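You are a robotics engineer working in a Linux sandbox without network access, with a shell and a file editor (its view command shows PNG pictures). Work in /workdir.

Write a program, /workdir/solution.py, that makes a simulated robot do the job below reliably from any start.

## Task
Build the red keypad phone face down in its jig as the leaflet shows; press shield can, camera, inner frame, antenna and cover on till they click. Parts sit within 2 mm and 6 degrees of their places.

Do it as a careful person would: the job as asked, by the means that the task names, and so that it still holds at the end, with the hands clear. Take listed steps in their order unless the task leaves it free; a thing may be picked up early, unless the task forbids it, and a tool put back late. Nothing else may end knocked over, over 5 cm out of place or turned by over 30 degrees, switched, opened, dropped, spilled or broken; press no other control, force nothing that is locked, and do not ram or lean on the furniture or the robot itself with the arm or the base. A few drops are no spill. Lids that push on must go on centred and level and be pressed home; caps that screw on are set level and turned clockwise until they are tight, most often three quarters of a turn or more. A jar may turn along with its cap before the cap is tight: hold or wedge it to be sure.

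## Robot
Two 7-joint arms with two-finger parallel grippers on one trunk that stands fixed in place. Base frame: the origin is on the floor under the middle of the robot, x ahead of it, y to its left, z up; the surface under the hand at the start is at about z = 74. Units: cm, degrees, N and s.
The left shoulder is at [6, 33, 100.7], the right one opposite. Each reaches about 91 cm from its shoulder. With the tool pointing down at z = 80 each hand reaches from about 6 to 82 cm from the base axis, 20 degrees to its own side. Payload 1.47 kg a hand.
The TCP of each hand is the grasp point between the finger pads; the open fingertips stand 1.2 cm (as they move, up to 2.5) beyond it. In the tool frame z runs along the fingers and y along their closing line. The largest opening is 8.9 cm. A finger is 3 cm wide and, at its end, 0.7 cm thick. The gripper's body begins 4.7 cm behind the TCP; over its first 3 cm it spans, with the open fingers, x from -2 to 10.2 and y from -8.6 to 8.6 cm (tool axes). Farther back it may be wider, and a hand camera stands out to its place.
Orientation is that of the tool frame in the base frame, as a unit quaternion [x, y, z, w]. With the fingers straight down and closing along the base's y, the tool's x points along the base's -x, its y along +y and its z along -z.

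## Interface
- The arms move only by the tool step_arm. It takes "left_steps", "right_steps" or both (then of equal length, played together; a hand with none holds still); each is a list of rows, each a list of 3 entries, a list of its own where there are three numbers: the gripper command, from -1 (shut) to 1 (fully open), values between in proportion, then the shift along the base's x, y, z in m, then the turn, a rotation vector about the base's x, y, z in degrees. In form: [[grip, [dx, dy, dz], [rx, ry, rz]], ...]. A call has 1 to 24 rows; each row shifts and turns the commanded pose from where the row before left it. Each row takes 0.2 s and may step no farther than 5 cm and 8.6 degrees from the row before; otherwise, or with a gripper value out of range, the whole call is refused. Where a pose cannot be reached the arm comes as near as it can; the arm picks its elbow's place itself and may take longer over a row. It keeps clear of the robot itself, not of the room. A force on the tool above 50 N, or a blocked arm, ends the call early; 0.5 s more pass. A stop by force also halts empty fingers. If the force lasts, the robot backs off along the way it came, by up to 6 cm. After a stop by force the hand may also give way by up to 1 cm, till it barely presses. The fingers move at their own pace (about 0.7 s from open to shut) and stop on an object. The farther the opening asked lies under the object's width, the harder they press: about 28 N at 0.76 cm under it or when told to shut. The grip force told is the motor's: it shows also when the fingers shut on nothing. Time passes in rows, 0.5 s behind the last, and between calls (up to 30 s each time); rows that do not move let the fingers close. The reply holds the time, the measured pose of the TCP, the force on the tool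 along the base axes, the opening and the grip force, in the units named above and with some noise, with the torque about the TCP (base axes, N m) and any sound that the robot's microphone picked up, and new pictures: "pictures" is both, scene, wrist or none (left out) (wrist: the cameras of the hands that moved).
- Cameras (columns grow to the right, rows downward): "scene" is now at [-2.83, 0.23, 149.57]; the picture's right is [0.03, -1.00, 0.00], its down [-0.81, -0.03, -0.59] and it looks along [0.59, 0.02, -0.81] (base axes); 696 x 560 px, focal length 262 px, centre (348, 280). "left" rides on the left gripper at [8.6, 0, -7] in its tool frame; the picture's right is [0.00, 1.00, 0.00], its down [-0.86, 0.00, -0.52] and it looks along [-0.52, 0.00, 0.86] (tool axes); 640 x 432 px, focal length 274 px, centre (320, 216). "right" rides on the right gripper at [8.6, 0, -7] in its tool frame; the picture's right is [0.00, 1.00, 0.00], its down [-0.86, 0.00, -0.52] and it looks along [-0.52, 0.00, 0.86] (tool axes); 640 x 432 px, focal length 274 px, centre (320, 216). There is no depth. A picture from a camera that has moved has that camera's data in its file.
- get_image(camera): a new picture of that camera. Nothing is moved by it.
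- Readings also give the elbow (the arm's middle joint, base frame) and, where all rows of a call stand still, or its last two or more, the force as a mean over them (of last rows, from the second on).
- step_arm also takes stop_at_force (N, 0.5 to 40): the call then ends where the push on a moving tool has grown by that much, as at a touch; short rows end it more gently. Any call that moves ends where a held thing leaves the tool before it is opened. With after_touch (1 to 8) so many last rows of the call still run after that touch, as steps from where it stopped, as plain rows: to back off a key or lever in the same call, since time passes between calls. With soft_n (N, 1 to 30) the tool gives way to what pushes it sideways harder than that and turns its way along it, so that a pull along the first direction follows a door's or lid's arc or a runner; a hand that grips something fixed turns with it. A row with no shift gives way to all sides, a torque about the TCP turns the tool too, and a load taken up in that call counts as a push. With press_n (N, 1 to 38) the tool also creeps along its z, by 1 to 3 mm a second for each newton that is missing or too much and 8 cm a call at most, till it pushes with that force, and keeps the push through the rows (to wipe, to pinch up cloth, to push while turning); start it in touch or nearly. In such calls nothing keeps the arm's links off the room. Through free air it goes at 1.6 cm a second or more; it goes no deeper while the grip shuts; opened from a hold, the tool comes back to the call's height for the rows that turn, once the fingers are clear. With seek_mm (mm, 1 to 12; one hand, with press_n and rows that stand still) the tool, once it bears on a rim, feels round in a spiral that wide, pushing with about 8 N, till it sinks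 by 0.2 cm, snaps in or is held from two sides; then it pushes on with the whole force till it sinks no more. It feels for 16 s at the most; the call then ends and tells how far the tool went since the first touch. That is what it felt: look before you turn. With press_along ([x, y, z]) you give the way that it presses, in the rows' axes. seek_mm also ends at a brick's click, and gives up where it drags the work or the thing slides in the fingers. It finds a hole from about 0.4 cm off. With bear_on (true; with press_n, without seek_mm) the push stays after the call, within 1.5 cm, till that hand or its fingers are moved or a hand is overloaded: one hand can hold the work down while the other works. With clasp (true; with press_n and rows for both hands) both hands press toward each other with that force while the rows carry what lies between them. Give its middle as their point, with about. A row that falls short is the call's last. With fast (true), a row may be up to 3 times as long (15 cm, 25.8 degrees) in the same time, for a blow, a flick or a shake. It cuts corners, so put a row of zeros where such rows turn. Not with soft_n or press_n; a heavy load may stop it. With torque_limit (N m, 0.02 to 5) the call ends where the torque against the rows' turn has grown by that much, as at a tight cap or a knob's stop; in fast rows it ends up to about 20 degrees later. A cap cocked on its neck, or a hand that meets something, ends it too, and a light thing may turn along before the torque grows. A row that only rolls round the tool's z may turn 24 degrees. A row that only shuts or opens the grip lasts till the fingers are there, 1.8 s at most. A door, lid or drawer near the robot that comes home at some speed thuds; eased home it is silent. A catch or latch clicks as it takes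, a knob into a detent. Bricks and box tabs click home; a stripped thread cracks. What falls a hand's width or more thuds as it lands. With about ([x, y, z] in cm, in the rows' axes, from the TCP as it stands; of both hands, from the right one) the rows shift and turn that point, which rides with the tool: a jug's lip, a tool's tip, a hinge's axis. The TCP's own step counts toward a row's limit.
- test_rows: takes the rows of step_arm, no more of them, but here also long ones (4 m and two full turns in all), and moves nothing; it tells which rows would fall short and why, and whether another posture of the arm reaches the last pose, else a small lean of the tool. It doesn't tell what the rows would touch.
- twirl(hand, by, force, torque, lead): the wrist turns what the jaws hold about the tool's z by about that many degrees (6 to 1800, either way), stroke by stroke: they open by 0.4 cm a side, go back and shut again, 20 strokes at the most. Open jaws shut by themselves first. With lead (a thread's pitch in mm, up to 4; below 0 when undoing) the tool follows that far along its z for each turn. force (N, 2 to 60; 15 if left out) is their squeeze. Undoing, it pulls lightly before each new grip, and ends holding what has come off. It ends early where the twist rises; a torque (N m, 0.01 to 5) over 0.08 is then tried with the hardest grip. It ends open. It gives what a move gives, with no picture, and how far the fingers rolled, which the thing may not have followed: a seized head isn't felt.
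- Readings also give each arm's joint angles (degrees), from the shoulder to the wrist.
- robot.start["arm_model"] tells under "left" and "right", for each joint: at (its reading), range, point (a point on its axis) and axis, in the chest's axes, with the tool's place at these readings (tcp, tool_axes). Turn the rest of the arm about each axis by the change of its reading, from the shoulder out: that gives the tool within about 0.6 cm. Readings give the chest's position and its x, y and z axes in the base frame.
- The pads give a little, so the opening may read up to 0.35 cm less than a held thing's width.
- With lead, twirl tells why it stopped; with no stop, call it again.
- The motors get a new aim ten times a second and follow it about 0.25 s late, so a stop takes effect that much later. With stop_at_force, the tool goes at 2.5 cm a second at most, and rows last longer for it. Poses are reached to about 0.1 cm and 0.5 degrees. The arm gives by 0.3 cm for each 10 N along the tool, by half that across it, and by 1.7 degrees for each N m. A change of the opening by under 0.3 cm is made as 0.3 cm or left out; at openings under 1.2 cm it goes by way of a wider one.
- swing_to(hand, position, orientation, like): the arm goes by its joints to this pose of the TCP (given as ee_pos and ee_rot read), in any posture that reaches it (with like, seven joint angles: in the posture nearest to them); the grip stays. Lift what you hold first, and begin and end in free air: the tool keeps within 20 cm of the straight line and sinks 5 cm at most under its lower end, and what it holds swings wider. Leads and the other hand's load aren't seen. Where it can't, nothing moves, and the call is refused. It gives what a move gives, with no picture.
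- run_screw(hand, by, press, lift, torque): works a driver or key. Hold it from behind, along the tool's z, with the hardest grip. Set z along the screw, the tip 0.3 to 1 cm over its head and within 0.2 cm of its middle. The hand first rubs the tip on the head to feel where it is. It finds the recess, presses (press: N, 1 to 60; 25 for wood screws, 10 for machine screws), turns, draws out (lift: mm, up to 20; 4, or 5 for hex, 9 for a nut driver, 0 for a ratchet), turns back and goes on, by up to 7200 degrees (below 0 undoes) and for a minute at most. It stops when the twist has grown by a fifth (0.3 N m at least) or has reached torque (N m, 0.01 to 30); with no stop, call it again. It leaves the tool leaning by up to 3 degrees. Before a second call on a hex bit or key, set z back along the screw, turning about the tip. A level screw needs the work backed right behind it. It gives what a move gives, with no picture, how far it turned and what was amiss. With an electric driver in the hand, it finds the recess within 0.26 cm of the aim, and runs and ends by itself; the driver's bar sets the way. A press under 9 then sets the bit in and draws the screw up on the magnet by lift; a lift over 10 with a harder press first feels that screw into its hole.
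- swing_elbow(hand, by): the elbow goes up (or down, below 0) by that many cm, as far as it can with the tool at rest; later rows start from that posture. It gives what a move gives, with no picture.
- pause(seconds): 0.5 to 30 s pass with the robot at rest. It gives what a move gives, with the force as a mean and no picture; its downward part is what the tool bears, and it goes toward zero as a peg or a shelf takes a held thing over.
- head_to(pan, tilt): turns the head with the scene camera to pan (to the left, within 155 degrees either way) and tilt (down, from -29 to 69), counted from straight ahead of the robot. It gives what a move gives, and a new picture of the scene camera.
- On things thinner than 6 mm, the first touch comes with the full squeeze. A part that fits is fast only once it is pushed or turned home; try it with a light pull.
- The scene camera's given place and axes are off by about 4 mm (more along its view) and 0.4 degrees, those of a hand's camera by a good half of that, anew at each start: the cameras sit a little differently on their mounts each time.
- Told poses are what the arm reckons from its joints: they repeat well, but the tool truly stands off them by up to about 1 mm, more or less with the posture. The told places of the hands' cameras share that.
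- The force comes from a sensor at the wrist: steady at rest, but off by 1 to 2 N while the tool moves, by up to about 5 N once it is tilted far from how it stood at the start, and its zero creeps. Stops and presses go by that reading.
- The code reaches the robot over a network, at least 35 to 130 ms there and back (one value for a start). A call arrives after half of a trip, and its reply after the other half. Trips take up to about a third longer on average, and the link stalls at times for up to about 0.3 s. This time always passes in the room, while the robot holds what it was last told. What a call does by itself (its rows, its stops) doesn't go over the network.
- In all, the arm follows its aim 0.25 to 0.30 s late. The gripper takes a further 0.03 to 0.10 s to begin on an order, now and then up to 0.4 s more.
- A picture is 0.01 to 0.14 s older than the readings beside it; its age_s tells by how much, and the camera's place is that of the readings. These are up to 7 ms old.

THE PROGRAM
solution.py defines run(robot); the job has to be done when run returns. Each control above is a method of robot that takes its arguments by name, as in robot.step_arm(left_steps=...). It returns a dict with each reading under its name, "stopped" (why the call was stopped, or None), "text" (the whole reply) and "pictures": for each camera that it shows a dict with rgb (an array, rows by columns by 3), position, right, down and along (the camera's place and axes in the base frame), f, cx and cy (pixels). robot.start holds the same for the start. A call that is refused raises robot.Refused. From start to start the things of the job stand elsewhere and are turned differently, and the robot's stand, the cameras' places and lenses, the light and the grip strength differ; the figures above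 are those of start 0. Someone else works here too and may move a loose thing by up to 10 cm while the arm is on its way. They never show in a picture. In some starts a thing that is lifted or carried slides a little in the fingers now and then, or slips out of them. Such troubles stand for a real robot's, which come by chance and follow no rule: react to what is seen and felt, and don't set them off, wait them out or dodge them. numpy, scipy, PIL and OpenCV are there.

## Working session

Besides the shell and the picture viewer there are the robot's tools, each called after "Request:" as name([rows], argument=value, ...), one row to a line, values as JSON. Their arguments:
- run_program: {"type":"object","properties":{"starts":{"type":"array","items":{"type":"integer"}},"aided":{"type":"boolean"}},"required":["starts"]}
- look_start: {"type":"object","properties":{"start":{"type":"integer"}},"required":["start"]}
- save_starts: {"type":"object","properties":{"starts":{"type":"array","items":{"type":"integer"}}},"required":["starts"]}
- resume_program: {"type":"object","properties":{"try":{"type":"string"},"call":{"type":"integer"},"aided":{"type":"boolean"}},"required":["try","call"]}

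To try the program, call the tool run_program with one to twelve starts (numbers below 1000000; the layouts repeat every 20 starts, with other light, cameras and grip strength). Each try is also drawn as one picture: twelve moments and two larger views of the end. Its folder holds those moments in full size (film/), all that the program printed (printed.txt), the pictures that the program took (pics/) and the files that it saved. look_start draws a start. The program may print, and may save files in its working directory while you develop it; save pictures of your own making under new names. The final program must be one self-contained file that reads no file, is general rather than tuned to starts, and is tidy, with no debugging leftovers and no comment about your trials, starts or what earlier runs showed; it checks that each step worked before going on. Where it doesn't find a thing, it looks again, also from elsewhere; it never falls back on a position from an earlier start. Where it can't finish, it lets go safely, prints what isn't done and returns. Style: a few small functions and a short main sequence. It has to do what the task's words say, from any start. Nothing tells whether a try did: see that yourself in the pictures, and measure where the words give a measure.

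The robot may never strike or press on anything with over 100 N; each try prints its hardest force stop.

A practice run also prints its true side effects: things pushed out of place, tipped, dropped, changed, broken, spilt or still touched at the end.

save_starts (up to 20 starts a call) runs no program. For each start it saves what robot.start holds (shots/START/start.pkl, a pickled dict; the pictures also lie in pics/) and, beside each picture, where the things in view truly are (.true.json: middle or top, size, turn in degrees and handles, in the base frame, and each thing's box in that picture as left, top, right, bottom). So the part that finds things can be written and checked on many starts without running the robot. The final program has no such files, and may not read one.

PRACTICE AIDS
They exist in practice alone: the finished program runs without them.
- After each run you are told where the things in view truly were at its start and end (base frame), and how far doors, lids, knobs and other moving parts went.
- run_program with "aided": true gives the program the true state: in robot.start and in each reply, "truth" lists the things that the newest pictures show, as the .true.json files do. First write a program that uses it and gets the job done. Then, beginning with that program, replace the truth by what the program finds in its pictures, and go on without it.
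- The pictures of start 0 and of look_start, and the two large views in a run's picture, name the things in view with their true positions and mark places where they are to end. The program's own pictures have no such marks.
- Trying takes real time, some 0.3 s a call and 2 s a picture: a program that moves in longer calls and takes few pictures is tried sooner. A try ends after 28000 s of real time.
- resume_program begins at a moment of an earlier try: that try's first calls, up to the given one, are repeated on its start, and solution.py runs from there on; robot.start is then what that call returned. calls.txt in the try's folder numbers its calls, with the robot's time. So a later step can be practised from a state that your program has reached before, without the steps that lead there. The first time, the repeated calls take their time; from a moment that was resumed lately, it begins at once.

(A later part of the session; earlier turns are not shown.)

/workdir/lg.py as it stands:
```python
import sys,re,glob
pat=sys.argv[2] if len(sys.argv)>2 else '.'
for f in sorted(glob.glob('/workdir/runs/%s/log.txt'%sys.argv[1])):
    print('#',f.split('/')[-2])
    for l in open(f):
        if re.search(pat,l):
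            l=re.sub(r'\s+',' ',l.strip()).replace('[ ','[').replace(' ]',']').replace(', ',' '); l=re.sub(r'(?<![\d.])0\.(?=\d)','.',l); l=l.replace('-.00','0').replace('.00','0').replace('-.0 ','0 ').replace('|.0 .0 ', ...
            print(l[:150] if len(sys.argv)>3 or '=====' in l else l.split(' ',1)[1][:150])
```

```bash
cd /workdir && python lg.py '014_start[23][28]' '====|err|down|circle|LOOK|FEEL|STROKE|AFTER|TROUBLE|GAVE|SHORT|STOP|MOVED|press' | sed -E 's/T\[[^]]*\] //; s/^[0-9]+ ===== /\n=/; s/^(down|circle [.0-9]+) ([-.0-9]+) .*/\1 \2/; s/\|\.0\]/]/; s/ \[.heard: /(/' | tr '\n' ';' | sed 's/;;/\n/g'; python lg.py '014_start22' 'found|TROUBLE' | tail -12;  python lg.py '014_start38' 'found|TROUBLE' | tail -12
```

```text
# 014_start22
=keymat 138;err [.05 .08 0];down .61;LOOK [.04 .04 .23|2.1 -2.4 -.2] .92 y0 t3 [75.2 76.0];FEEL .18;STROKE [-.28 -.26] -.01;LOOK [-.03 -.02 .08|.3 0 -.1] .86 y0 t0 [75.2 75.7];FEEL 0
=screen 264;err [-.04 .03 0];down .46;LOOK [-.07 -.02 .15|.3 2.8 -.2] .90 y0 t3 [75.4 76.0];FEEL -.01;STROKE [.38 .02] .02;LOOK [.01 -.03 .05|.3 -.3 -.0] .91 y0 t0 [75.4 75.7];FEEL .02
=earpiece 405;err [-.03 -.09 0];down .40;LOOK [-.10 -.10 .21|-1.0 -3.4 -.3] .71 y1 t0 [75.6 76.0];FEEL .21;STROKE [.12 .18] .20;LOOK [-.11 -.06 .18|-.9 -1.9 .1] .66 y0 t0 [75.6 76.0];FEEL .19;STROKE [.16 .12] .02;LOOK [.02 -.01 -.03|.3 -.4 .3] .71 y0 t0 [75.4 75.8];FEEL .04
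=main board 547;err [-.02 .06 0];down .24;LOOK [.01 -.03 .03|-1.0 .2 .0] .93 y0 t0 [75.8 76.2];FEEL -.23
=shield can 662;err [.06 .08 0];down .08;LOOK [-.02 0 .20|.5 .2 .1] .90 y0 t0 [76.0 76.3];FEEL .14;press 20 76.16(snap'];AFTER .02
=camera 803;TROUBLE it slipped out of the fingers;TROUBLE it was not found;TROUBLE it was not found;GAVE UP it was not found;# 014_start32
=keymat 142;err [-.03 .04 0];down .50;LOOK [-.01 .05 .03|.2 -.2 .1] .84 y0 t0 [75.2 75.7];FEEL -.02
=screen 241;err [.06 -.03 0];down .39;LOOK [.08 -.01 .14|.1 -3.1 .1] .94 y0 t3 [75.4 76.0];FEEL .17;STROKE [-.4 .01] -.03;LOOK [-.03 .01 .01|.1 -.3 -.0] .94 y0 t0 [75.4 75.7];FEEL -.01
=earpiece 390;err [.09 -.01 0];down .33;LOOK [.03 .01 .01|-.4 -.9 .2] .90 y0 t0 [75.4 75.8];FEEL 0
=main board 500;err [0 .05 0];down .31;LOOK [-.01 -.03 .05|-1.0 0 -.1] .85 y0 t0 [75.8 76.2];FEEL -.20
=shield can 604;err [-.08 .06 0];down .08;LOOK [-.02 .01 .14|-.1 .4 -.1] .91 y0 t0 [76.0 76.3];FEEL .08;press 20 76.06(snap'];AFTER -.02
=camera 734;err [.06 .09 0];down .14;LOOK [.05 .01 .15|.8 3.8 .6] .75 y-180 t0 [76.0 76.9];FEEL .09;press 20 76.63(snap'];AFTER -.01
=sim card 859;err [.01 -.04 0];down .49;LOOK [.14 -.03 .13|.4 -7.2 2.3] .97 y2 t6 [75.9 76.2];FEEL .15;STROKE [-.43 .05] .08;LOOK [-.01 .04 .07|4.0 -1.3 1.0] .94 y1 t4 [75.9 76.2];FEEL .08;STROKE [-.02 -.33] -.02;LOOK [-.01 -.04 .01|.3 -1.0 .9] .93 y1 t0 [75.9 76.0];FEEL -.01
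=motor 1052;err [-.04 -.02 0];down .13;circle .15 -.01;LOOK [-.05 0 .05|1.2 -1.8 -.2] .92 y0 t0 [75.9 76.6];FEEL -.05
=inner frame 1186;err [.10 .02 0];down .35;circle .15 .33;circle .25 .31;LOOK [.03 .01 .24|0 -2.2 .1] .84 y1 t2 [75.9 77.1];FEEL .25;STROKE [-.46 -.01] .19;LOOK [-.03 -.05 .21|0 .2 -.1] .83 y0 t0 [76.1 76.8];FEEL .16;press 20 76.38;press 28 76.29(snap'];AFTER .05
=antenna 1391;err [.10 -.10 0];down .21;circle .15 .19;circle .25 .19;LOOK [0 -.07 .22|-.6 -1.8 -.5] .89 y0 t0 [76.5 77.0];FEEL .18;press 20 76.73(snap'];AFTER .07
=loudspeaker 1537;err [.03 -.07 0];down .26;circle .15 .16;LOOK [.01 -.05 .05|-.4 .3 .1] .95 y0 t0 [76.4 76.9];FEEL .09;STROKE [-.02 .13] .08;LOOK [.01 .01 .10|-.1 .9 -.0] .93 y0 t0 [76.4 76.9];FEEL .09;STROKE [.06 -.07] .08;LOOK [-.02 -.02 .11|.1 .8 .0] .94 y0 t0 [76.4 76.9];FEEL .08;STROKE [.1 .06] .06;LOOK [-.03 0 .12|-.3 .7 -.0] .94 y0 t0 [76.4 76.9];FEEL .07
=battery 1723;err [.03 -.02 0];down .36;circle .15 .34;circle .25 .08;LOOK [-.04 -.07 .08|.0 .1 .0] .93 y0 t0 [76.4 76.9];FEEL .06
=cover 1850;err [-.01 -.06 0];down .15;LOOK [.06 -.08 .18|.2 -.2 .5] .97 y1 t0 [75.7 77.2];FEEL .12;press 20 77.03(snap'];AFTER .02;# 014_start38
=keymat 139;err [.03 -.01 0];down .56;LOOK [.02 -.01 .07|.5 -.2 .0] .88 y0 t0 [75.2 75.7];FEEL -.01
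=screen 238;err [.07 -.08 0];down .43;LOOK [.11 -.08 .26|-.2 -.5 .1] .95 y0 t0 [75.6 76.0];FEEL .24;STROKE [-.19 .13] .10;LOOK [.03 -.02 0|-.1 -.3 -.2] .90 y0 t0 [75.4 75.7];FEEL -.04
=earpiece 401;err [-.09 .04 0];down .35;LOOK [-.09 .16 .15|.1 -.3 -.3] .60 y0 t0 [75.6 76.0];FEEL .18;STROKE [.13 -.23] .19;LOOK [-.07 .10 .19|.2 -1.2 -.3] .52 y0 t0 [75.6 76.0];FEEL .17;STROKE [.1 -.17] .20;LOOK [.02 .04 .04|6.2 -3.7 -.3] .67 y1 t7 [75.4 76.0];FEEL .03;STROKE [-.12 -.31] .03;LOOK [-.12 .02 .09|-2.1 -4.1 -2.1] .58 y0 t0 [75.4 75.8];FEEL .02
=main board 578;err [.06 .07 0];down .27;LOOK [0 -.02 .05|-1.1 .1 -.0] .84 y0 t0 [75.8 76.2];FEEL -.23
=shield can 692;err [-.03 -.06 0];down .09;LOOK [.03 0 .11|.4 -.2 .1] .88 y0 t0 [76.0 76.3];FEEL .13;press 20 76.12(snap'];AFTER .02
=camera 832;MOVED [39.78 -15.73 75.57|-10.0] [41.45 -19.35 75.57|80.0];MOVED [41.45 -19.35 75.57|-10.0] [39.33 -15.79 75.57|80.0];err [.08 .07 0];down .06;LOOK [.06 .14 -.02|-8.0 -4.1 -1.5] .56 y0 t0 [76.0 76.9];FEEL .11;press 20 76.72(snap'];AFTER .02
=sim card 968;err [.09 0 0];down .61;LOOK [.11 .10 .22|1.5 -3.0 .5] .99 y0 t0 [76.1 76.2];FEEL .16;STROKE [-.3 -.26] .11;LOOK [-.02 -.07 .15|-3.2 -2.1 1.1] .93 y1 t4 [75.9 76.2];FEEL .10;STROKE [-.01 .34] -.01;LOOK [-.04 .04 .03|1.3 -.7 .6] .93 y0 t0 [75.9 76.0];FEEL -.02
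=motor 1183;err [-.05 -.07 0];down .01;LOOK [.06 -.05 -.04|-10.4 -2.2 -.8] .75 y0 t0 [75.9 76.6];FEEL -.03
=inner frame 1276;err [.06 -.04 0];down .34;circle .15 .20;circle .25 .17;LOOK [.10 -.02 .23|0 .2 .5] .78 y0 t0 [76.1 76.8];FEEL .17;press 20 76.46;press 28 76.36(snap'];AFTER .03
=antenna 1440;TROUBLE the fingers missed it;TROUBLE the fingers missed it;err [.01 -.04 0];down .30;circle .15 .29;circle .25 .26;LOOK [-.07 -.05 .31|-4.7 -2.6 -3.0] .56 y1 t0 [76.5 77.0];FEEL .17;press 20 76.78(snap'];AFTER .06
=loudspeaker 1646;err [.01 .06 0];down .23;circle .15 .23;circle .25 .18;LOOK [-.03 -.05 .10|-.6 .1 .4] .76 y-1 t0 [76.4 76.9];FEEL .08;STROKE [.06 .13] .08;LOOK [.01 .02 .10|-.2 .0 -.1] .74 y-1 t0 [76.4 76.9];FEEL .06
=battery 1807;err [.07 -.09 0];down .35;circle .15 .35;circle .25 .39;LOOK [.14 -.15 .37|.2 -.8 -.3] .85 y0 t0 [76.7 77.2];FEEL .30;STROKE [-.24 .19] .27;LOOK [.10 -.03 .24|.4 -3.6 -.0] .83 y0 t3 [76.4 77.2];FEEL .29;STROKE [-.46 .03] .05;LOOK [-.12 -.03 .09|.3 -.6 -.1] .79 y0 t0 [76.4 76.9];FEEL .05
=cover 1990;TROUBLE it was not found;TROUBLE it was not found;TROUBLE it was not found;GAVE UP it was not found;found right [47.13 -24.45 75.59|.5] .81 T[47.0 -24.5 75.5] y0 t0 [75.3 75.7]
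found left [49.53 12.48 75.40|.0] .94 T[49.5 12.5 75.5] y0 t0 [75.3 75.7]
found right [54.13 -16.42 75.33|.1] .87 T[54.0 -16.5 75.2] y0 t0 [75.1 75.4]
found right [33.79 -8.86 75.17|53.4] .75 T[33.7 -8.9 75.0] y53 t0 [74.6 75.5]
TROUBLE it slipped out of the fingers
found right [46.95 -24.40 75.06|-1.0] .45 T[53.1 -5.9 76.5] y90 t0 [76.0 76.9]
found right [47.09 -16.51 75.80|58.6] .39 T[53.1 -5.9 76.5] y90 t0 [76.0 76.9]
TROUBLE it was not found
found right [47.13 -16.56 75.79|49.7] .42 T[53.1 -5.9 76.5] y90 t0 [76.0 76.9]
found right [47.20 -16.47 75.81|74.9] .39 T[53.1 -5.9 76.5] y90 t0 [76.0 76.9]
TROUBLE it was not found
GAVE UP it was not found
found left [44.43 9.01 75.10|.0] .99 T[44.5 9.0 75.0] y0 t0 [74.6 75.4]
found right [49.02 -27.09 75.81|-.3] .77 T[49.0 -27.0 75.5] y0 t0 [75.3 75.8]
TROUBLE the fingers missed it
found right [49.05 -27.36 75.80|-.6] .79 T[49.0 -27.2 75.5] y-1 t0 [75.3 75.8]
TROUBLE the fingers missed it
found right [49.04 -27.42 75.81|-.9] .78 T[49.0 -27.3 75.5] y0 t0 [75.3 75.8]
found right [42.13 -11.53 75.69|.0] .75 T[42.0 -11.5 75.5] y0 t0 [75.3 75.7]
found right [31.10 8.95 75.82|.0] .83 T[31.0 9.0 75.5] y0 t0 [75.3 75.8]
TROUBLE it was not found
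TROUBLE it was not found
TROUBLE it was not found
GAVE UP it was not found
```

```bash
cd /workdir && cat > mo.py <<'EOF'
import sys,glob,cv2,numpy as np
fs=[f for p in sys.argv[2:] for f in sorted(glob.glob('/workdir/runs/'+p))]; n=int(sys.argv[1]); ims=[]
for f in fs:
    im=cv2.imread(f); im=cv2.resize(im,(int(im.shape[1]*300/im.shape[0]),300),interpolation=cv2.INTER_AREA); im=im[:,:600]; im=np.pad(im,((0,0),(0,600-im.shape[1]),(0,0)))
    cv2.putText(im,f.split('start')[1][:40],(3,14),0,.5,(0,255,255),1); ims.append(im)
ims+=[np.zeros_like(ims[0])]*(-len(ims)%n)
cv2.imwrite('/workdir/v/a.png',np.vstack([np.hstack(ims[i:i+n]) for i in range(0,len(ims),n)])); print(len(fs))
EOF
python mo.py 3 '014_start21/o06[34]*found_cover*' '014_start32/*found_cover*' '014_start38/*seat_earp*' '014_start38/*found_camera*' '014_start38/*seat_camera*' '014_start38/*seat_motor*' '014_start38/*found_antenna*'; python lg.py 014_start22 . 1 | grep -A9 '= camera'; python lg.py 014_start38 . 1 | grep -A9 '= cover'; sed -n '335,345p' runs/014_start22/calls.txt | cut -c1-200
```

```text
12
286 ===== camera 803
290 found right [33.79 -8.86 75.17|53.4] .75 T[33.7 -8.9 75.0] y53 t0 [74.6 75.5]
301 gap 1.16 1.185 [-.05 .01 -2.13|0 .1 -.2]
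305 TROUBLE it slipped out of the fingers
326 found right [46.95 -24.40 75.06|-1.0] .45 T[53.1 -5.9 76.5] y90 t0 [76.0 76.9]
346 found right [47.09 -16.51 75.80|58.6] .39 T[53.1 -5.9 76.5] y90 t0 [76.0 76.9]
346 TROUBLE it was not found
351 found right [47.13 -16.56 75.79|49.7] .42 T[53.1 -5.9 76.5] y90 t0 [76.0 76.9]
391 found right [47.20 -16.47 75.81|74.9] .39 T[53.1 -5.9 76.5] y90 t0 [76.0 76.9]
391 TROUBLE it was not found
650 ===== cover 1990
692 TROUBLE it was not found
733 TROUBLE it was not found
774 TROUBLE it was not found
774 GAVE UP it was not found
335 520.5 s step_arm
336 522.9 s swing_to
337 526.9 s step_arm
338 527.7 s step_arm
339 530.5 s step_arm
340 531.3 s step_arm
341 534.0 s step_arm
342 534.8 s step_arm
343 541.0 s step_arm
344 541.8 s step_arm
345 543.4 s step_arm
```

View /workdir/v/a.png

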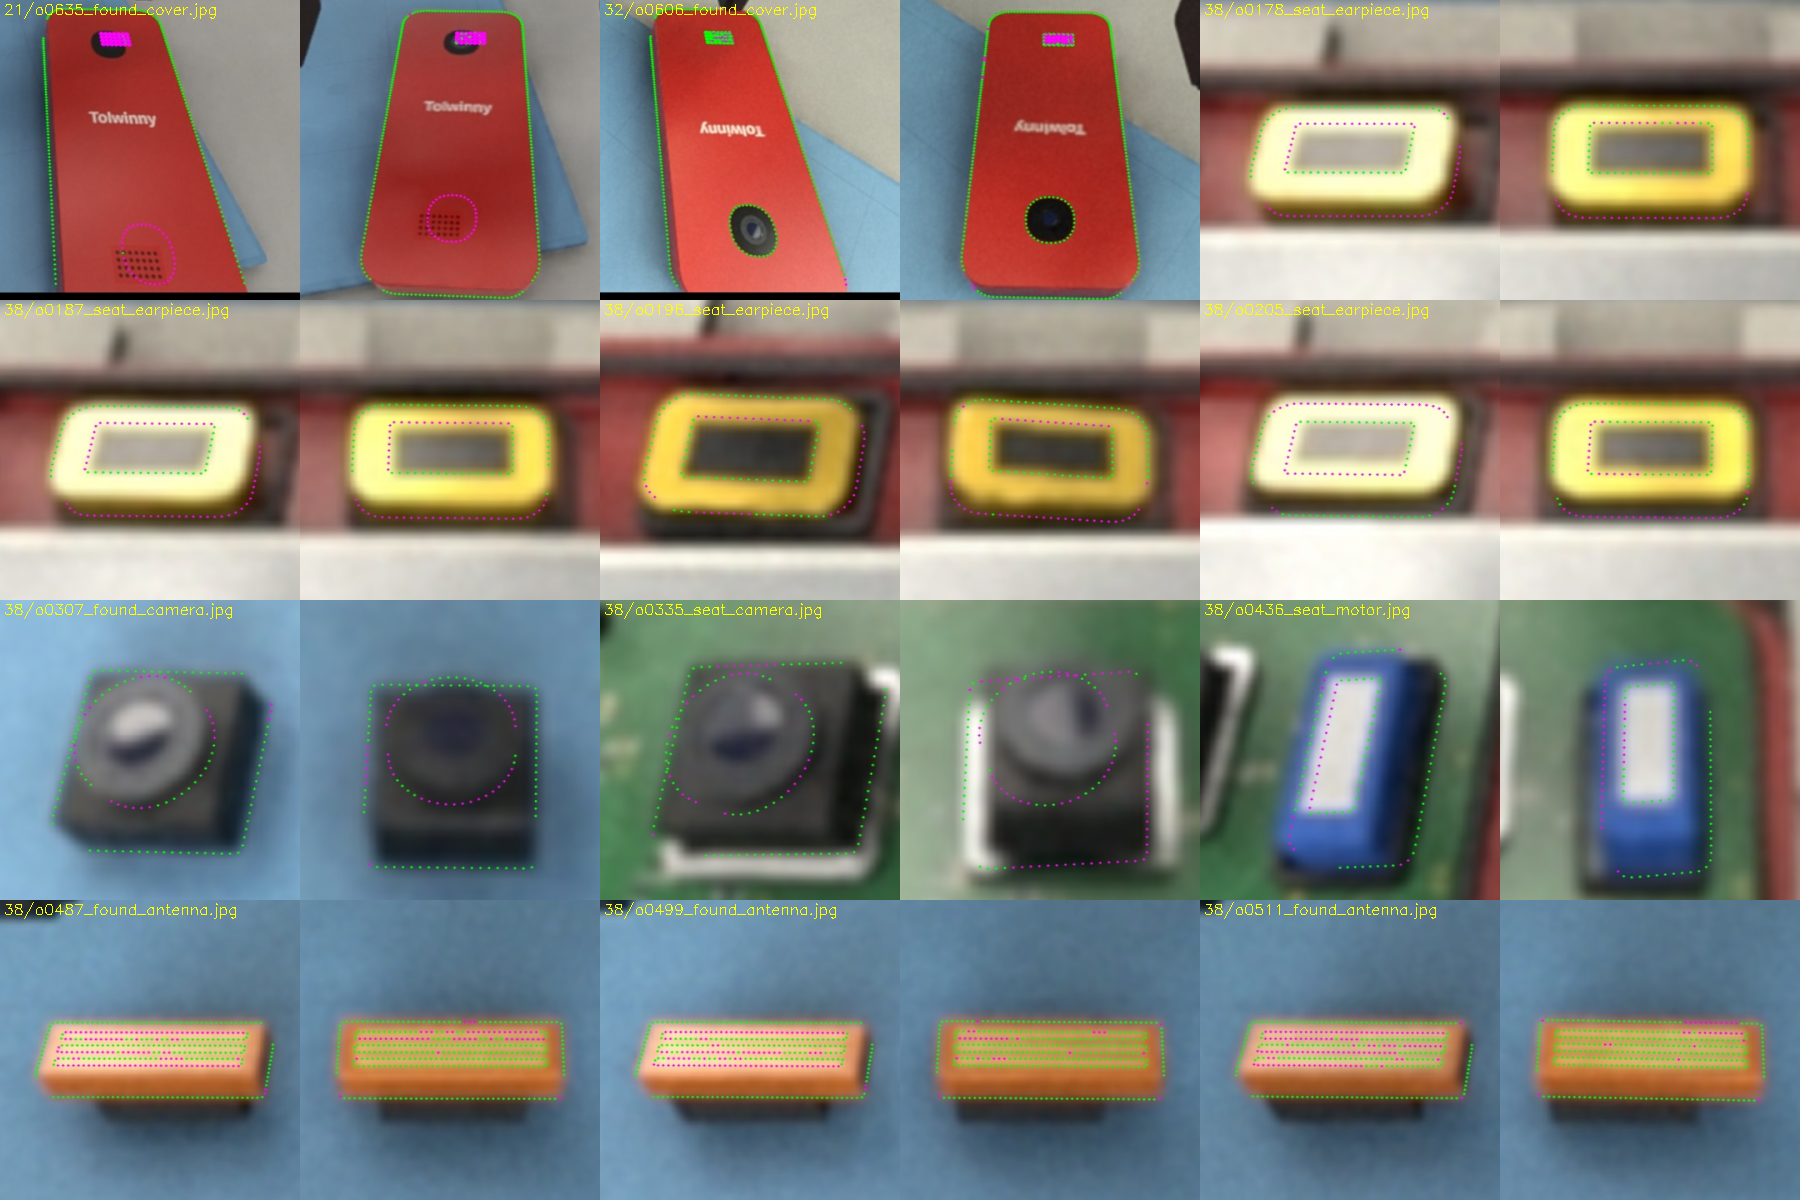

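```bash
cd /workdir && ls && wc -l src/* && cat src/a_shapes.py src/b_models.py
```

```text
build.py
cal0.py
cal1.py
cal_l.npy
cal_r.npy
d2.pkl
dev.py
dv.py
exp1.py
exp2.py
exp3.py
exp4.py
exp5.py
exp6.py
expc.py
expd.py
ld.py
lg.py
lib0.py
mo.py
og.py
og2.py
pics
poses2.pkl
ref.py
ref2.py
ref3.py
runs
shots
sm.py
solution.py
src
start0
t1.py
t2.py
t3.py
t4.py
t5.py
t6.py
t7.py
truth.py
v
vw.py
   86 src/a_shapes.py
   55 src/b_models.py
  183 src/c_vision.py
   89 src/c_wfind.py
  139 src/d_hand.py
  118 src/e_bench.py
  180 src/f_steps.py
  850 total
"""Builds the red keypad phone in its jig.

Every part is described by its outline and print. Template matching finds a part, and fitting the
description's edges to pictures of a hand camera measures it. Lengths are in cm, angles in degrees.
A part's own frame has x towards the phone's earpiece end, y to the left and z = 0 in its top face.
"""
import copy
from collections import namedtuple

import cv2
import numpy as np
from numpy.lib.stride_tricks import sliding_window_view
from scipy.spatial.transform import Rotation

TABLE = 74.0

# ---------------------------------------------------------------- what the parts look like

MAT, WHITE, BLACK = (100, 145, 185), (220, 215, 200), (35, 35, 35)
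RED, GREEN, BLUE = (175, 40, 38), (35, 105, 55), (50, 85, 170)
GOLD, YELLOW, ORANGE = (205, 170, 70), (235, 195, 45), (220, 120, 40)
GREY, SILVER, CREAM = (100, 100, 100), (180, 180, 180), (240, 200, 120)


def box(x, y, long, wide, radius=0.0):
    """The corners of a rounded rectangle, counter-clockwise."""
    arc = np.linspace(0, np.pi / 2, 7 if radius else 1)
    corners = []
    for k, sign in enumerate(((1, 1), (-1, 1), (-1, -1), (1, -1))):
        middle = np.array([x, y]) + np.array(sign) * (np.array([long, wide]) / 2 - radius)
        corners.append(middle + radius * np.c_[np.cos(arc + k * np.pi / 2), np.sin(arc + k * np.pi / 2)])
    return np.vstack(corners)


def disc(x, y, diameter):
    return box(x, y, diameter, diameter, diameter / 2)


def patch(polygon, colour, z=0.0, depth=0.0):
    """A flat print (no depth), a solid that reaches down from z, or a pit (depth below zero)."""
    return np.array(polygon, float), colour, z, depth


class Shape:
    """Patches, the first being the body, and points along their edges.
    Turned by symmetry degrees it is the same again; 0 means round."""

    def __init__(self, *patches, symmetry=360):
        self.patches, self.symmetry = patches, symmetry
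        self.size = np.ptp(patches[0][0], axis=0)
        self.low = np.r_[-self.size / 2, patches[0][2] - patches[0][3]]
        self.high = np.r_[self.size / 2, max(z for _, _, z, _ in patches)]
        spacing = np.clip(self.size.max() / 50, 0.06, 0.14)
        rows = []
        for index, (polygon, colour, z, depth) in enumerate(patches):
            points, normals = along_edges(polygon, spacing)
            tone = np.zeros((len(points), 3))
            if not depth:
                tone = self.colour_at(points + 0.03 * normals) - self.colour_at(points - 0.03 * normals)
            ones = np.ones(len(points))
            rows.append(np.c_[points, z * ones, normals * (-1 if depth < 0 else 1), abs(depth) * ones, tone, index * ones])
        rows = np.vstack(rows)
        rows = rows[(rows[:, 5] > 0) | rows[:, 6:9].any(axis=1)]
        self.points, self.normals = rows[:, :3], np.c_[rows[:, 3:5], np.zeros(len(rows))]
        self.depths, self.index = rows[:, 5], rows[:, 9]
        self.tones = rows[:, 6:9] / np.maximum(np.linalg.norm(rows[:, 6:9], axis=1, keepdims=True), 1)

    def colour_at(self, points):
        colours = np.tile(np.array(MAT, float), (len(points), 1))
        for polygon, colour, _, _ in self.patches:
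            inside = [cv2.pointPolygonTest(polygon.astype('f4'), tuple(p), False) > 0 for p in points]
            colours[inside] = colour
        return colours


def along_edges(polygon, spacing):
    """Evenly spaced points on a polygon and their outward normals."""
    sides = np.roll(polygon, -1, axis=0) - polygon
    lengths = np.linalg.norm(sides, axis=1)
    ends = np.cumsum(lengths)
    count = max(8, 4 * round(ends[-1] / spacing / 4))
    at = (np.arange(count) + 0.5) * ends[-1] / count
    side = np.searchsorted(ends, at)
    tangents = sides[side] / lengths[side, None]
    return polygon[side] + tangents * (at - ends[side] + lengths[side])[:, None], tangents[:, ::-1] * (1, -1)



PIN_HOLES = ((5.3, 1.8), (-5.6, -1.5))
SHAPES = {
    'shell': Shape(patch(box(0, 0, 12.58, 5.58, 0.95), RED, 0.21, 0.39),
                   patch(box(0, 0, 12.19, 5.19, 0.75), RED, 0.365, 0.15),
                   patch(box(2.1, 0, 4.2, 3.4), BLACK),
                   patch(box(-2.9, 0, 4.2, 4.0, 0.35), WHITE, -0.05, -0.13),
                   patch(box(5.22, 0, 1.23, 1.93, 0.2), BLACK, 0.18, 0.17),
                   patch(box(5.22, 0, 0.98, 1.68, 0.1), RED, 0.18, -0.17)),
    'keymat': Shape(patch(box(0, 0, 4.58, 4.48, 0.2), WHITE, 0, 0.3),
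                    patch(disc(1.49, 0, 1.26), BLACK), patch(disc(1.49, 0, 0.81), WHITE),
                    *[patch(disc(0.37 - 0.69 * i, 1.25 * j, 0.365), GREY) for i in range(4) for j in (-1, 0, 1)]),
    'screen': Shape(patch(box(0, 0, 4.6, 3.8, 0.1), WHITE, -0.02, 0.3),
                    patch(box(0, 0, 4.3, 3.5), SILVER),
                    patch(box(-1.325, 0, 1.64, 1.97), ORANGE), patch(box(-0.905, 0, 0.44, 1.26), BLACK)),
    'earpiece': Shape(patch(box(0, 0, 0.89, 1.59, 0.25), GOLD, -0.025, 0.335), patch(box(0, 0, 0.5, 1.0), BLACK),
                      symmetry=180),
    'main board': Shape(patch(box(0, 0, 12.0, 5.0, 0.65), GREEN, 0, 0.08),
                        patch(box(0.8, 0, 1.5, 2.5), BLACK),
                        *[patch(box(0.8 + i, 0.5 * j, 0.32, 0.26), GOLD) for i in (-0.3, 0.3) for j in (-1, 0, 1)],
                        patch(box(-1.55, 0.95, 0.9, 0.9), BLACK, 0.09, 0.09),
                        patch(box(-1.5, -0.9, 0.6, 1.0), BLACK, 0.09, 0.09),
                        patch(box(3.9, -1.7, 1.78, 0.99, 0.15), BLACK, 0.22, 0.21),
                        patch(box(-3.8, 0, 2.3, 3.1), GOLD),
                        patch(box(-3.85, 0.55, 1.1, 1.1), BLACK, 0.09, 0.09),
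                        patch(box(-3.85, -0.65, 0.9, 0.7), BLACK, 0.09, 0.09)),
    'shield can': Shape(patch(box(0, 0, 2.2, 3.0, 0.1), SILVER, 0, 0.3),
                        *[patch(disc(0.1 + 0.5 * i, 0.5 * j, 0.28), GREY) for i in (-1, 0, 1) for j in range(-2, 3)]),
    'camera': Shape(patch(box(0, 0, 1.185, 1.185, 0.05), BLACK, 0, 0.57), patch(disc(0, 0, 0.9), BLACK, 0.28, 0.27),
                    symmetry=90),
    'sim card': Shape(patch([(0.75, 1.25), (-0.75, 1.25), (-0.75, -0.95), (-0.45, -1.25), (0.75, -1.25)],
                            YELLOW, 0, 0.02),
                      patch([(0, -1.0), (0.45, -0.25), (0.15, -0.25), (0.15, 0.88), (-0.15, 0.88),
                             (-0.15, -0.25), (-0.45, -0.25)], BLACK)),
    'motor': Shape(patch(box(0, 0, 1.5, 0.7, 0.12), BLUE, -0.08, 0.52), patch(box(0, 0, 1.0, 0.36), WHITE),
                   symmetry=180),
    'inner frame': Shape(patch(box(0, 0, 12.1, 5.1, 0.7), GREY, 0, 0.47),
                         patch(box(4.1, 0, 1.3, 1.3, 0.1), MAT, 0, -0.01),
                         patch(box(3.9, -1.7, 1.65, 0.86, 0.1), MAT, 0, -0.01),
                         patch(box(0.8, 0, 1.2, 2.2, 0.1), MAT, 0, -0.01),
                         patch(box(2.35, -0.8, 0.3, 1.4), GOLD),
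                         *[patch(disc(x, y, 0.34), BLACK) for x, y in PIN_HOLES]),
    'antenna': Shape(patch(box(0, 0, 0.8, 2.58, 0.05), ORANGE, -0.02, 0.41),
                     *[patch(box(x, 0, 0.1, 2.2), CREAM) for x in (-0.19, 0, 0.19)], symmetry=180),
    'loudspeaker': Shape(patch(disc(0, 0, 1.92), SILVER, 0, 0.45),
                         patch(disc(0, 0, 1.5), BLACK), patch(disc(0, 0, 0.6), SILVER), symmetry=0),
    'battery': Shape(patch(box(0, 0, 5.18, 3.58, 0.2), WHITE, -0.02, 0.46),
                     patch(box(1.985, 0, 1.0, 3.4), ORANGE),
                     *[patch(box(2.063, y, 0.55, 0.28), CREAM) for y in (-0.34, -0.75, -1.16)]),
    'cover': Shape(patch(box(0, 0, 12.58, 5.58, 0.95), RED, -0.04, 1.48),
                   patch(box(4.1, 0, 1.6, 1.6, 0.7), BLACK),
                   *[patch(disc(x, 0.4 + 0.2 * j, 0.11), BLACK)
                     for x in (-4.7, -4.5, -4.3, -4.1) for j in range(-3, 4)]),
}
```

```bash
cd /workdir && cat src/c_vision.py src/c_wfind.py
```

```text
# ---------------------------------------------------------------- poses and pictures


def pose(position=(0, 0, 0), turn=(0, 0, 0)):
    """A 4 x 4 pose from a position and a rotation vector."""
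    matrix = np.eye(4)
    matrix[:3, :3] = Rotation.from_rotvec(np.array(turn, float), degrees=True).as_matrix()
    matrix[:3, 3] = position
    return matrix


def flat(position, yaw=0.0):
    return pose(position, (0, 0, yaw))


def raised(place, by):
    return pose((0, 0, by)) @ place


def at_least(place, height):
    return raised(place, max(0, height - place[2, 3]))


def upright(place):
    return flat(place[:3, 3], yaw_of(place))


def apart(one, other):
    return np.linalg.norm((one - other)[:2, 3])


def apply(matrix, points):
    return points @ matrix[:3, :3].T + matrix[:3, 3]


def turn_of(matrix):
    return Rotation.from_matrix(matrix[:3, :3]).as_rotvec(degrees=True)


def yaw_of(matrix):
    return np.degrees(np.arctan2(matrix[1, 0], matrix[0, 0]))


def tilt_of(matrix):
    return np.degrees(np.arccos(min(1.0, matrix[2, 2])))


inv = np.linalg.inv


class View:
    """A picture, its camera's pose, and boxes (pose, low corner, high corner) that block the sight."""

    def __init__(self, picture, mount=np.eye(4), blinds=(), hand=None):
        self.rgb = cv2.GaussianBlur(picture['rgb'].astype('f4'), (0, 0), 0.6)
        self.told = pose(picture['position'])
        self.told[:3, :3] = Rotation.from_matrix(np.c_[picture['right'], picture['down'], picture['along']]).as_matrix()
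        self.camera = self.told @ mount
        self.focal, self.centre = picture['f'], np.array([picture['cx'], picture['cy']]) - 0.5
        self.blinds, self.hand = list(blinds), hand

    def behind(self, things):
        """The same view, with these shapes at their places blocking the sight as well."""
        view = copy.copy(self)
        view.blinds = self.blinds + [(place, shape.low - 0.1, shape.high + 0.1) for shape, place in things]
        return view

    def from_hand(self):
        """The same view in the frame of the hand that took it."""
        view, back = copy.copy(self), inv(self.hand)
        view.camera, view.blinds = back @ self.camera, [(back @ place, *box) for place, *box in self.blinds]
        return view

    def project(self, points, camera=None):
        local = apply(inv(self.camera if camera is None else camera), points)
        return self.focal * local[..., :2] / np.maximum(local[..., 2:], 1e-3) + self.centre

    def sees(self, points):
        pixels = self.project(points)
        seen = ((pixels > 3) & (pixels < np.array(self.rgb.shape[1::-1]) - 4)).all(axis=-1)
        for frame, low, high in self.blinds:
            eye = apply(inv(frame), self.camera[:3, 3])
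            ray = apply(inv(frame), points) - eye + 1e-9
            one, other = (np.moveaxis((corner - eye) / ray, -1, 0).copy() for corner in (low, high))
            enters, leaves = np.minimum(one, other).max(axis=0), np.maximum(one, other).min(axis=0)
            seen &= (enters > leaves) | (enters > 1) | (leaves < 0)
        return seen

    def sample(self, pixels, blur=0):
        pixels = pixels.astype('f4')
        rgb = cv2.GaussianBlur(self.rgb, (0, 0), blur) if blur else self.rgb
        return cv2.remap(rgb, pixels[..., 0], pixels[..., 1], cv2.INTER_LINEAR, borderMode=cv2.BORDER_REPLICATE)


def visible_edges(shape, place, view):
    """The edge points that a view shows: in the part's frame, as pixels, their normals there, their numbers."""
    eye = apply(inv(place), view.camera[:3, 3])
    points = shape.points.copy()
    wall_shows = ((eye - points) * shape.normals).sum(axis=1) > 0
    points[:, 2] -= shape.depths * wall_shows
    numbers = np.flatnonzero(view.sees(apply(place, points)))
    points = points[numbers]
    pixels = view.project(apply(place, points))
    tangents = view.project(apply(place, points + 0.01 * np.cross((0, 0, 1), shape.normals[numbers]))) - pixels
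    normals = tangents[:, ::-1] * (-1, 1) / np.linalg.norm(tangents, axis=1, keepdims=True)
    return points, pixels, normals, numbers


def edge_strength(view, pixels, normals, tones):
    """How fast the colour changes along the normals: in the print's sense, or in any for an outline."""
    change = view.sample(pixels + 0.7 * normals[:, None]) - view.sample(pixels - 0.7 * normals[:, None])
    printed = tones.any(axis=1)[:, None]
    return np.where(printed, np.einsum('ijk,ik->ij', change, tones), np.linalg.norm(change, axis=2))


def best_shift(shape, place, view, span):
    """The shift in pixels, up to span, that lays the part's edges best on those of the picture."""
    _, pixels, normals, numbers = visible_edges(shape, place, view)
    if len(pixels) < 10 or not span:
        return np.zeros(2)
    shifts = np.mgrid[-span:span + 1, -span:span + 1].reshape(2, -1).T
    strength = edge_strength(view, pixels[:, None] + shifts, normals, shape.tones[numbers])
    return shifts[np.tanh(np.maximum(strength, 0) / 40).sum(axis=0).argmax()]


def match_edges(shape, place, view, reach, span=0):
    """Pairs edge points with the nearest strong edges of the picture, up to reach pixels off."""
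    points, pixels, normals, numbers = visible_edges(shape, place, view)
    if not len(points):
        return points, pixels, normals, np.zeros(0), numbers
    pixels = pixels + best_shift(shape, place, view, span)
    offsets = np.arange(-reach - 0.5, reach + 0.6, 0.5)
    strength = edge_strength(view, pixels[:, None] + offsets[:, None] * normals[:, None], normals, shape.tones[numbers])
    before, here, after = strength[:, :-2], strength[:, 1:-1], strength[:, 2:]
    peaks = np.where((here > before) & (here >= after), here * np.exp(-(offsets[1:-1] / reach) ** 2), 0)
    best = np.arange(len(points)), peaks.argmax(axis=1)
    bend = np.minimum(before[best] - 2 * here[best] + after[best], -1e-6)
    shift = offsets[1:-1][best[1]] + 0.25 * np.clip((before[best] - after[best]) / bend, -1, 1)
    weights = np.clip((here[best] - 6) / 24, 0, 1) * (peaks[best] > 0)
    return points, pixels + shift[:, None] * normals, normals, weights, numbers


def fit(shape, guess, views, spread, mount_spread=(0,) * 6, span=0):
    """Fits a pose to the views. spread tells how far it may lie from the guess (3 shifts, 3 turns, in
    the part's axes), mount_spread how far the camera may sit from where the views have it.
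    Returns the pose, the share of edge points that agree with it, and the change to the camera."""
    spread = np.r_[spread, mount_spread, [0.008] * 3 * len(views)]
    free = np.flatnonzero(spread)

    def unpack(values):
        full = np.zeros(len(spread))
        full[free] = values * spread[free]
        mount = pose(full[6:9], full[9:12])
        cameras = [pose(shake) @ camera @ mount for shake, camera in zip(full[12:].reshape(-1, 3), told)]
        return guess @ pose(full[:3], full[3:6]), cameras, mount

    def misses(values):
        place, cameras, _ = unpack(values)
        return np.concatenate([((view.project(apply(place, points), camera) - targets) * normals).sum(axis=1)
                               for view, camera, (points, targets, normals, _, _) in zip(views, cameras, matches)])

    told = [view.camera for view in views]
    values = np.zeros(len(free))
    for reach, span in ((3, span), (3, 0), (2, 0), (1.5, 0), (1.5, 0)):
        place, cameras, _ = unpack(values)
        for view, camera in zip(views, cameras):
            view.camera = camera
        matches = [match_edges(shape, place, view, reach, span) for view in views]
        strengths = np.concatenate([match[3] for match in matches])
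        miss = misses(values)
        slopes = np.array([misses(values + step) - miss for step in 1e-3 * np.eye(len(free))]).T / 1e-3
        step = np.zeros(len(free))
        for width in (4 * span + 0.25 * reach,) + (0.25 * reach,) * 4:
            weights = strengths / (1 + ((miss + slopes @ step) / width) ** 2) / 0.6 ** 2
            step = -np.linalg.solve(slopes.T * weights @ slopes + np.eye(len(free)), slopes.T * weights @ miss + values)
        values = values + step
    for view, camera in zip(views, told):
        view.camera = camera
    agree = (strengths > 0.1) & (np.abs(misses(values)) < 0.7)
    place, _, mount = unpack(values)
    return place, agree.sum() / max(len(agree), 20), mount



# ---------------------------------------------------------------- finding things in a picture


def top_view(view, level, scale, spread=1.3):
    """The level plane below a camera as seen from above: its colours, what of it is seen, and its points."""
    eye = view.camera[:3, 3]
    height = eye[2] - level
    steps = np.arange(-spread * height, spread * height, 1 / scale)
    points = np.stack(np.meshgrid(eye[0] + steps, eye[1] + steps, [level]), axis=-1)[:, :, 0]
    left, top, wide, high = cv2.boundingRect(view.sees(points[::4, ::4]).astype('u1'))
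    points = points[4 * top:4 * (top + high) + 1, 4 * left:4 * (left + wide) + 1]
    return view.sample(view.project(points), blur=0.3 * view.focal / height / scale), view.sees(points), points


def blueness(image):
    return (image[..., 2] - image[..., 0]) / (image.mean(axis=-1) + 20)


def find_mat(view):
    """The middle of the largest blue area on the table, or None."""
    image, seen, points = top_view(view, TABLE, 1, 1.6)
    blue = seen & (blueness(image) > 0.19)
    outlines = cv2.findContours(cv2.morphologyEx(blue.astype('u1'), cv2.MORPH_OPEN, np.ones((3, 3))),
                                cv2.RETR_EXTERNAL, cv2.CHAIN_APPROX_NONE)[0]
    outline = max(outlines, key=cv2.contourArea, default=None)
    if outline is None or cv2.contourArea(outline) < 800:
        return None
    column, row = cv2.minAreaRect(outline)[0]
    return points[round(row), round(column)]


def layers_of(image):
    """Per pixel: the colour (brightness counts for less than hue), its square, and the direction of an edge."""
    colour = (image - 0.5 * image.mean(axis=2, keepdims=True)) / 100
    dx, dy = (cv2.Sobel(image, -1, *order, scale=1 / 8) for order in ((1, 0), (0, 1)))
    xx, yy, xy = ((one * other).sum(axis=2, keepdims=True) for one, other in ((dx, dx), (dy, dy), (dx, dy)))
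    return np.dstack([colour, (colour ** 2).sum(axis=2), np.dstack([xx - yy, 2 * xy]) / (xx + yy + 64)])


def template(shape, yaw, scale):
    """Weights for the layers and a constant, which add up to 1 for a perfect likeness of the part."""
    half = int(np.linalg.norm(shape.size) / 2 * scale) + 7
    image = np.full((8 * half + 4, 8 * half + 4, 4), (*MAT, 0), 'u1')
    for polygon, colour, _, _ in shape.patches:
        corners = (polygon @ flat((0, 0, 0), yaw)[:2, :2].T * scale + half) * 4 + 1.5
        cv2.fillPoly(image, [np.round(corners).astype('i4')], (*colour, 255))
    image = cv2.resize(image, None, fx=0.25, fy=0.25, interpolation=cv2.INTER_AREA)
    image = cv2.GaussianBlur(image.astype('f4'), (0, 0), 0.7)
    layers, body = layers_of(image[..., :3].copy()), image[..., 3] ** 2
    margin = (cv2.dilate(body, np.ones((11, 11))) > 1000) & (cv2.dilate(body, np.ones((3, 3))) < 1000)
    area = (body / body.sum() + 0.15 * margin / margin.sum()).astype('f4')[..., None]
    edges = layers[..., 4:] / (layers[..., 4:] ** 2).sum()
    return np.dstack([2 * layers[..., :3] * area, -area, edges]), -(layers[..., 3:4] * area).sum()


def best_matches(layers, seen, yaws, weights, constants):
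    """The most promising pixels, found with the mean templates of a few sectors, and their scores by yaw."""
    layers = np.pad(layers, [(weights.shape[1] // 2,) * 2] * 2 + [(0, 0)], 'edge')
    sectors = yaws % 180 // 45
    means = [weights[sectors == sector].mean(axis=0) for sector in set(sectors)]
    rough = np.max([sum(cv2.matchTemplate(layers[..., k:k + 3], mean[..., k:k + 3], cv2.TM_CCORR) for k in (0, 3))
                    for mean in means], axis=0)
    spots = np.unravel_index(np.argsort(np.where(seen, -rough, np.inf), axis=None)[:800], seen.shape)
    windows = sliding_window_view(layers, weights.shape[1:])[spots]
    return spots, windows.reshape(len(windows), -1) @ weights.reshape(len(yaws), -1).T + constants


def sightings(shape, views, level):
    """Scores and level poses of what looks like the part with its top near that level, the best first."""
    scale = np.clip(18 / shape.size.max(), 3, 7)
    yaws = np.arange(0, shape.symmetry or 1, 5 if shape.size.max() > 8 else 10)
    weights, constants = map(np.array, zip(*(template(shape, yaw, scale) for yaw in yaws)))
    found = []
    for view in views:
        image, seen, points = top_view(view, level, scale)
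        blue = blueness(image)
        mat = np.median(image[seen & (blue >= np.percentile(blue[seen], 90) - 0.12)], axis=0)
        layers = layers_of(np.where(seen[..., None], image / (mat + 1), 1) * np.array(MAT, 'f4'))
        spots, scores = best_matches(layers, seen, yaws, weights, constants)
        rays = points[spots] - view.camera[:3, 3]
        slant = (rays[:, :2] ** 2).sum(axis=1) / rays[:, 2] ** 2
        found += zip(scores.max(axis=1) - 0.05 * slant, points[spots], yaws[scores.argmax(axis=1)])
    distinct = []
    for score, point, yaw in sorted(found, key=lambda sighting: -sighting[0]):
        if score > 0.2 and all(np.linalg.norm(point - other[:3, 3]) > 2 for _, other in distinct):
            distinct.append((score, flat(point, yaw)))
    return distinct
```

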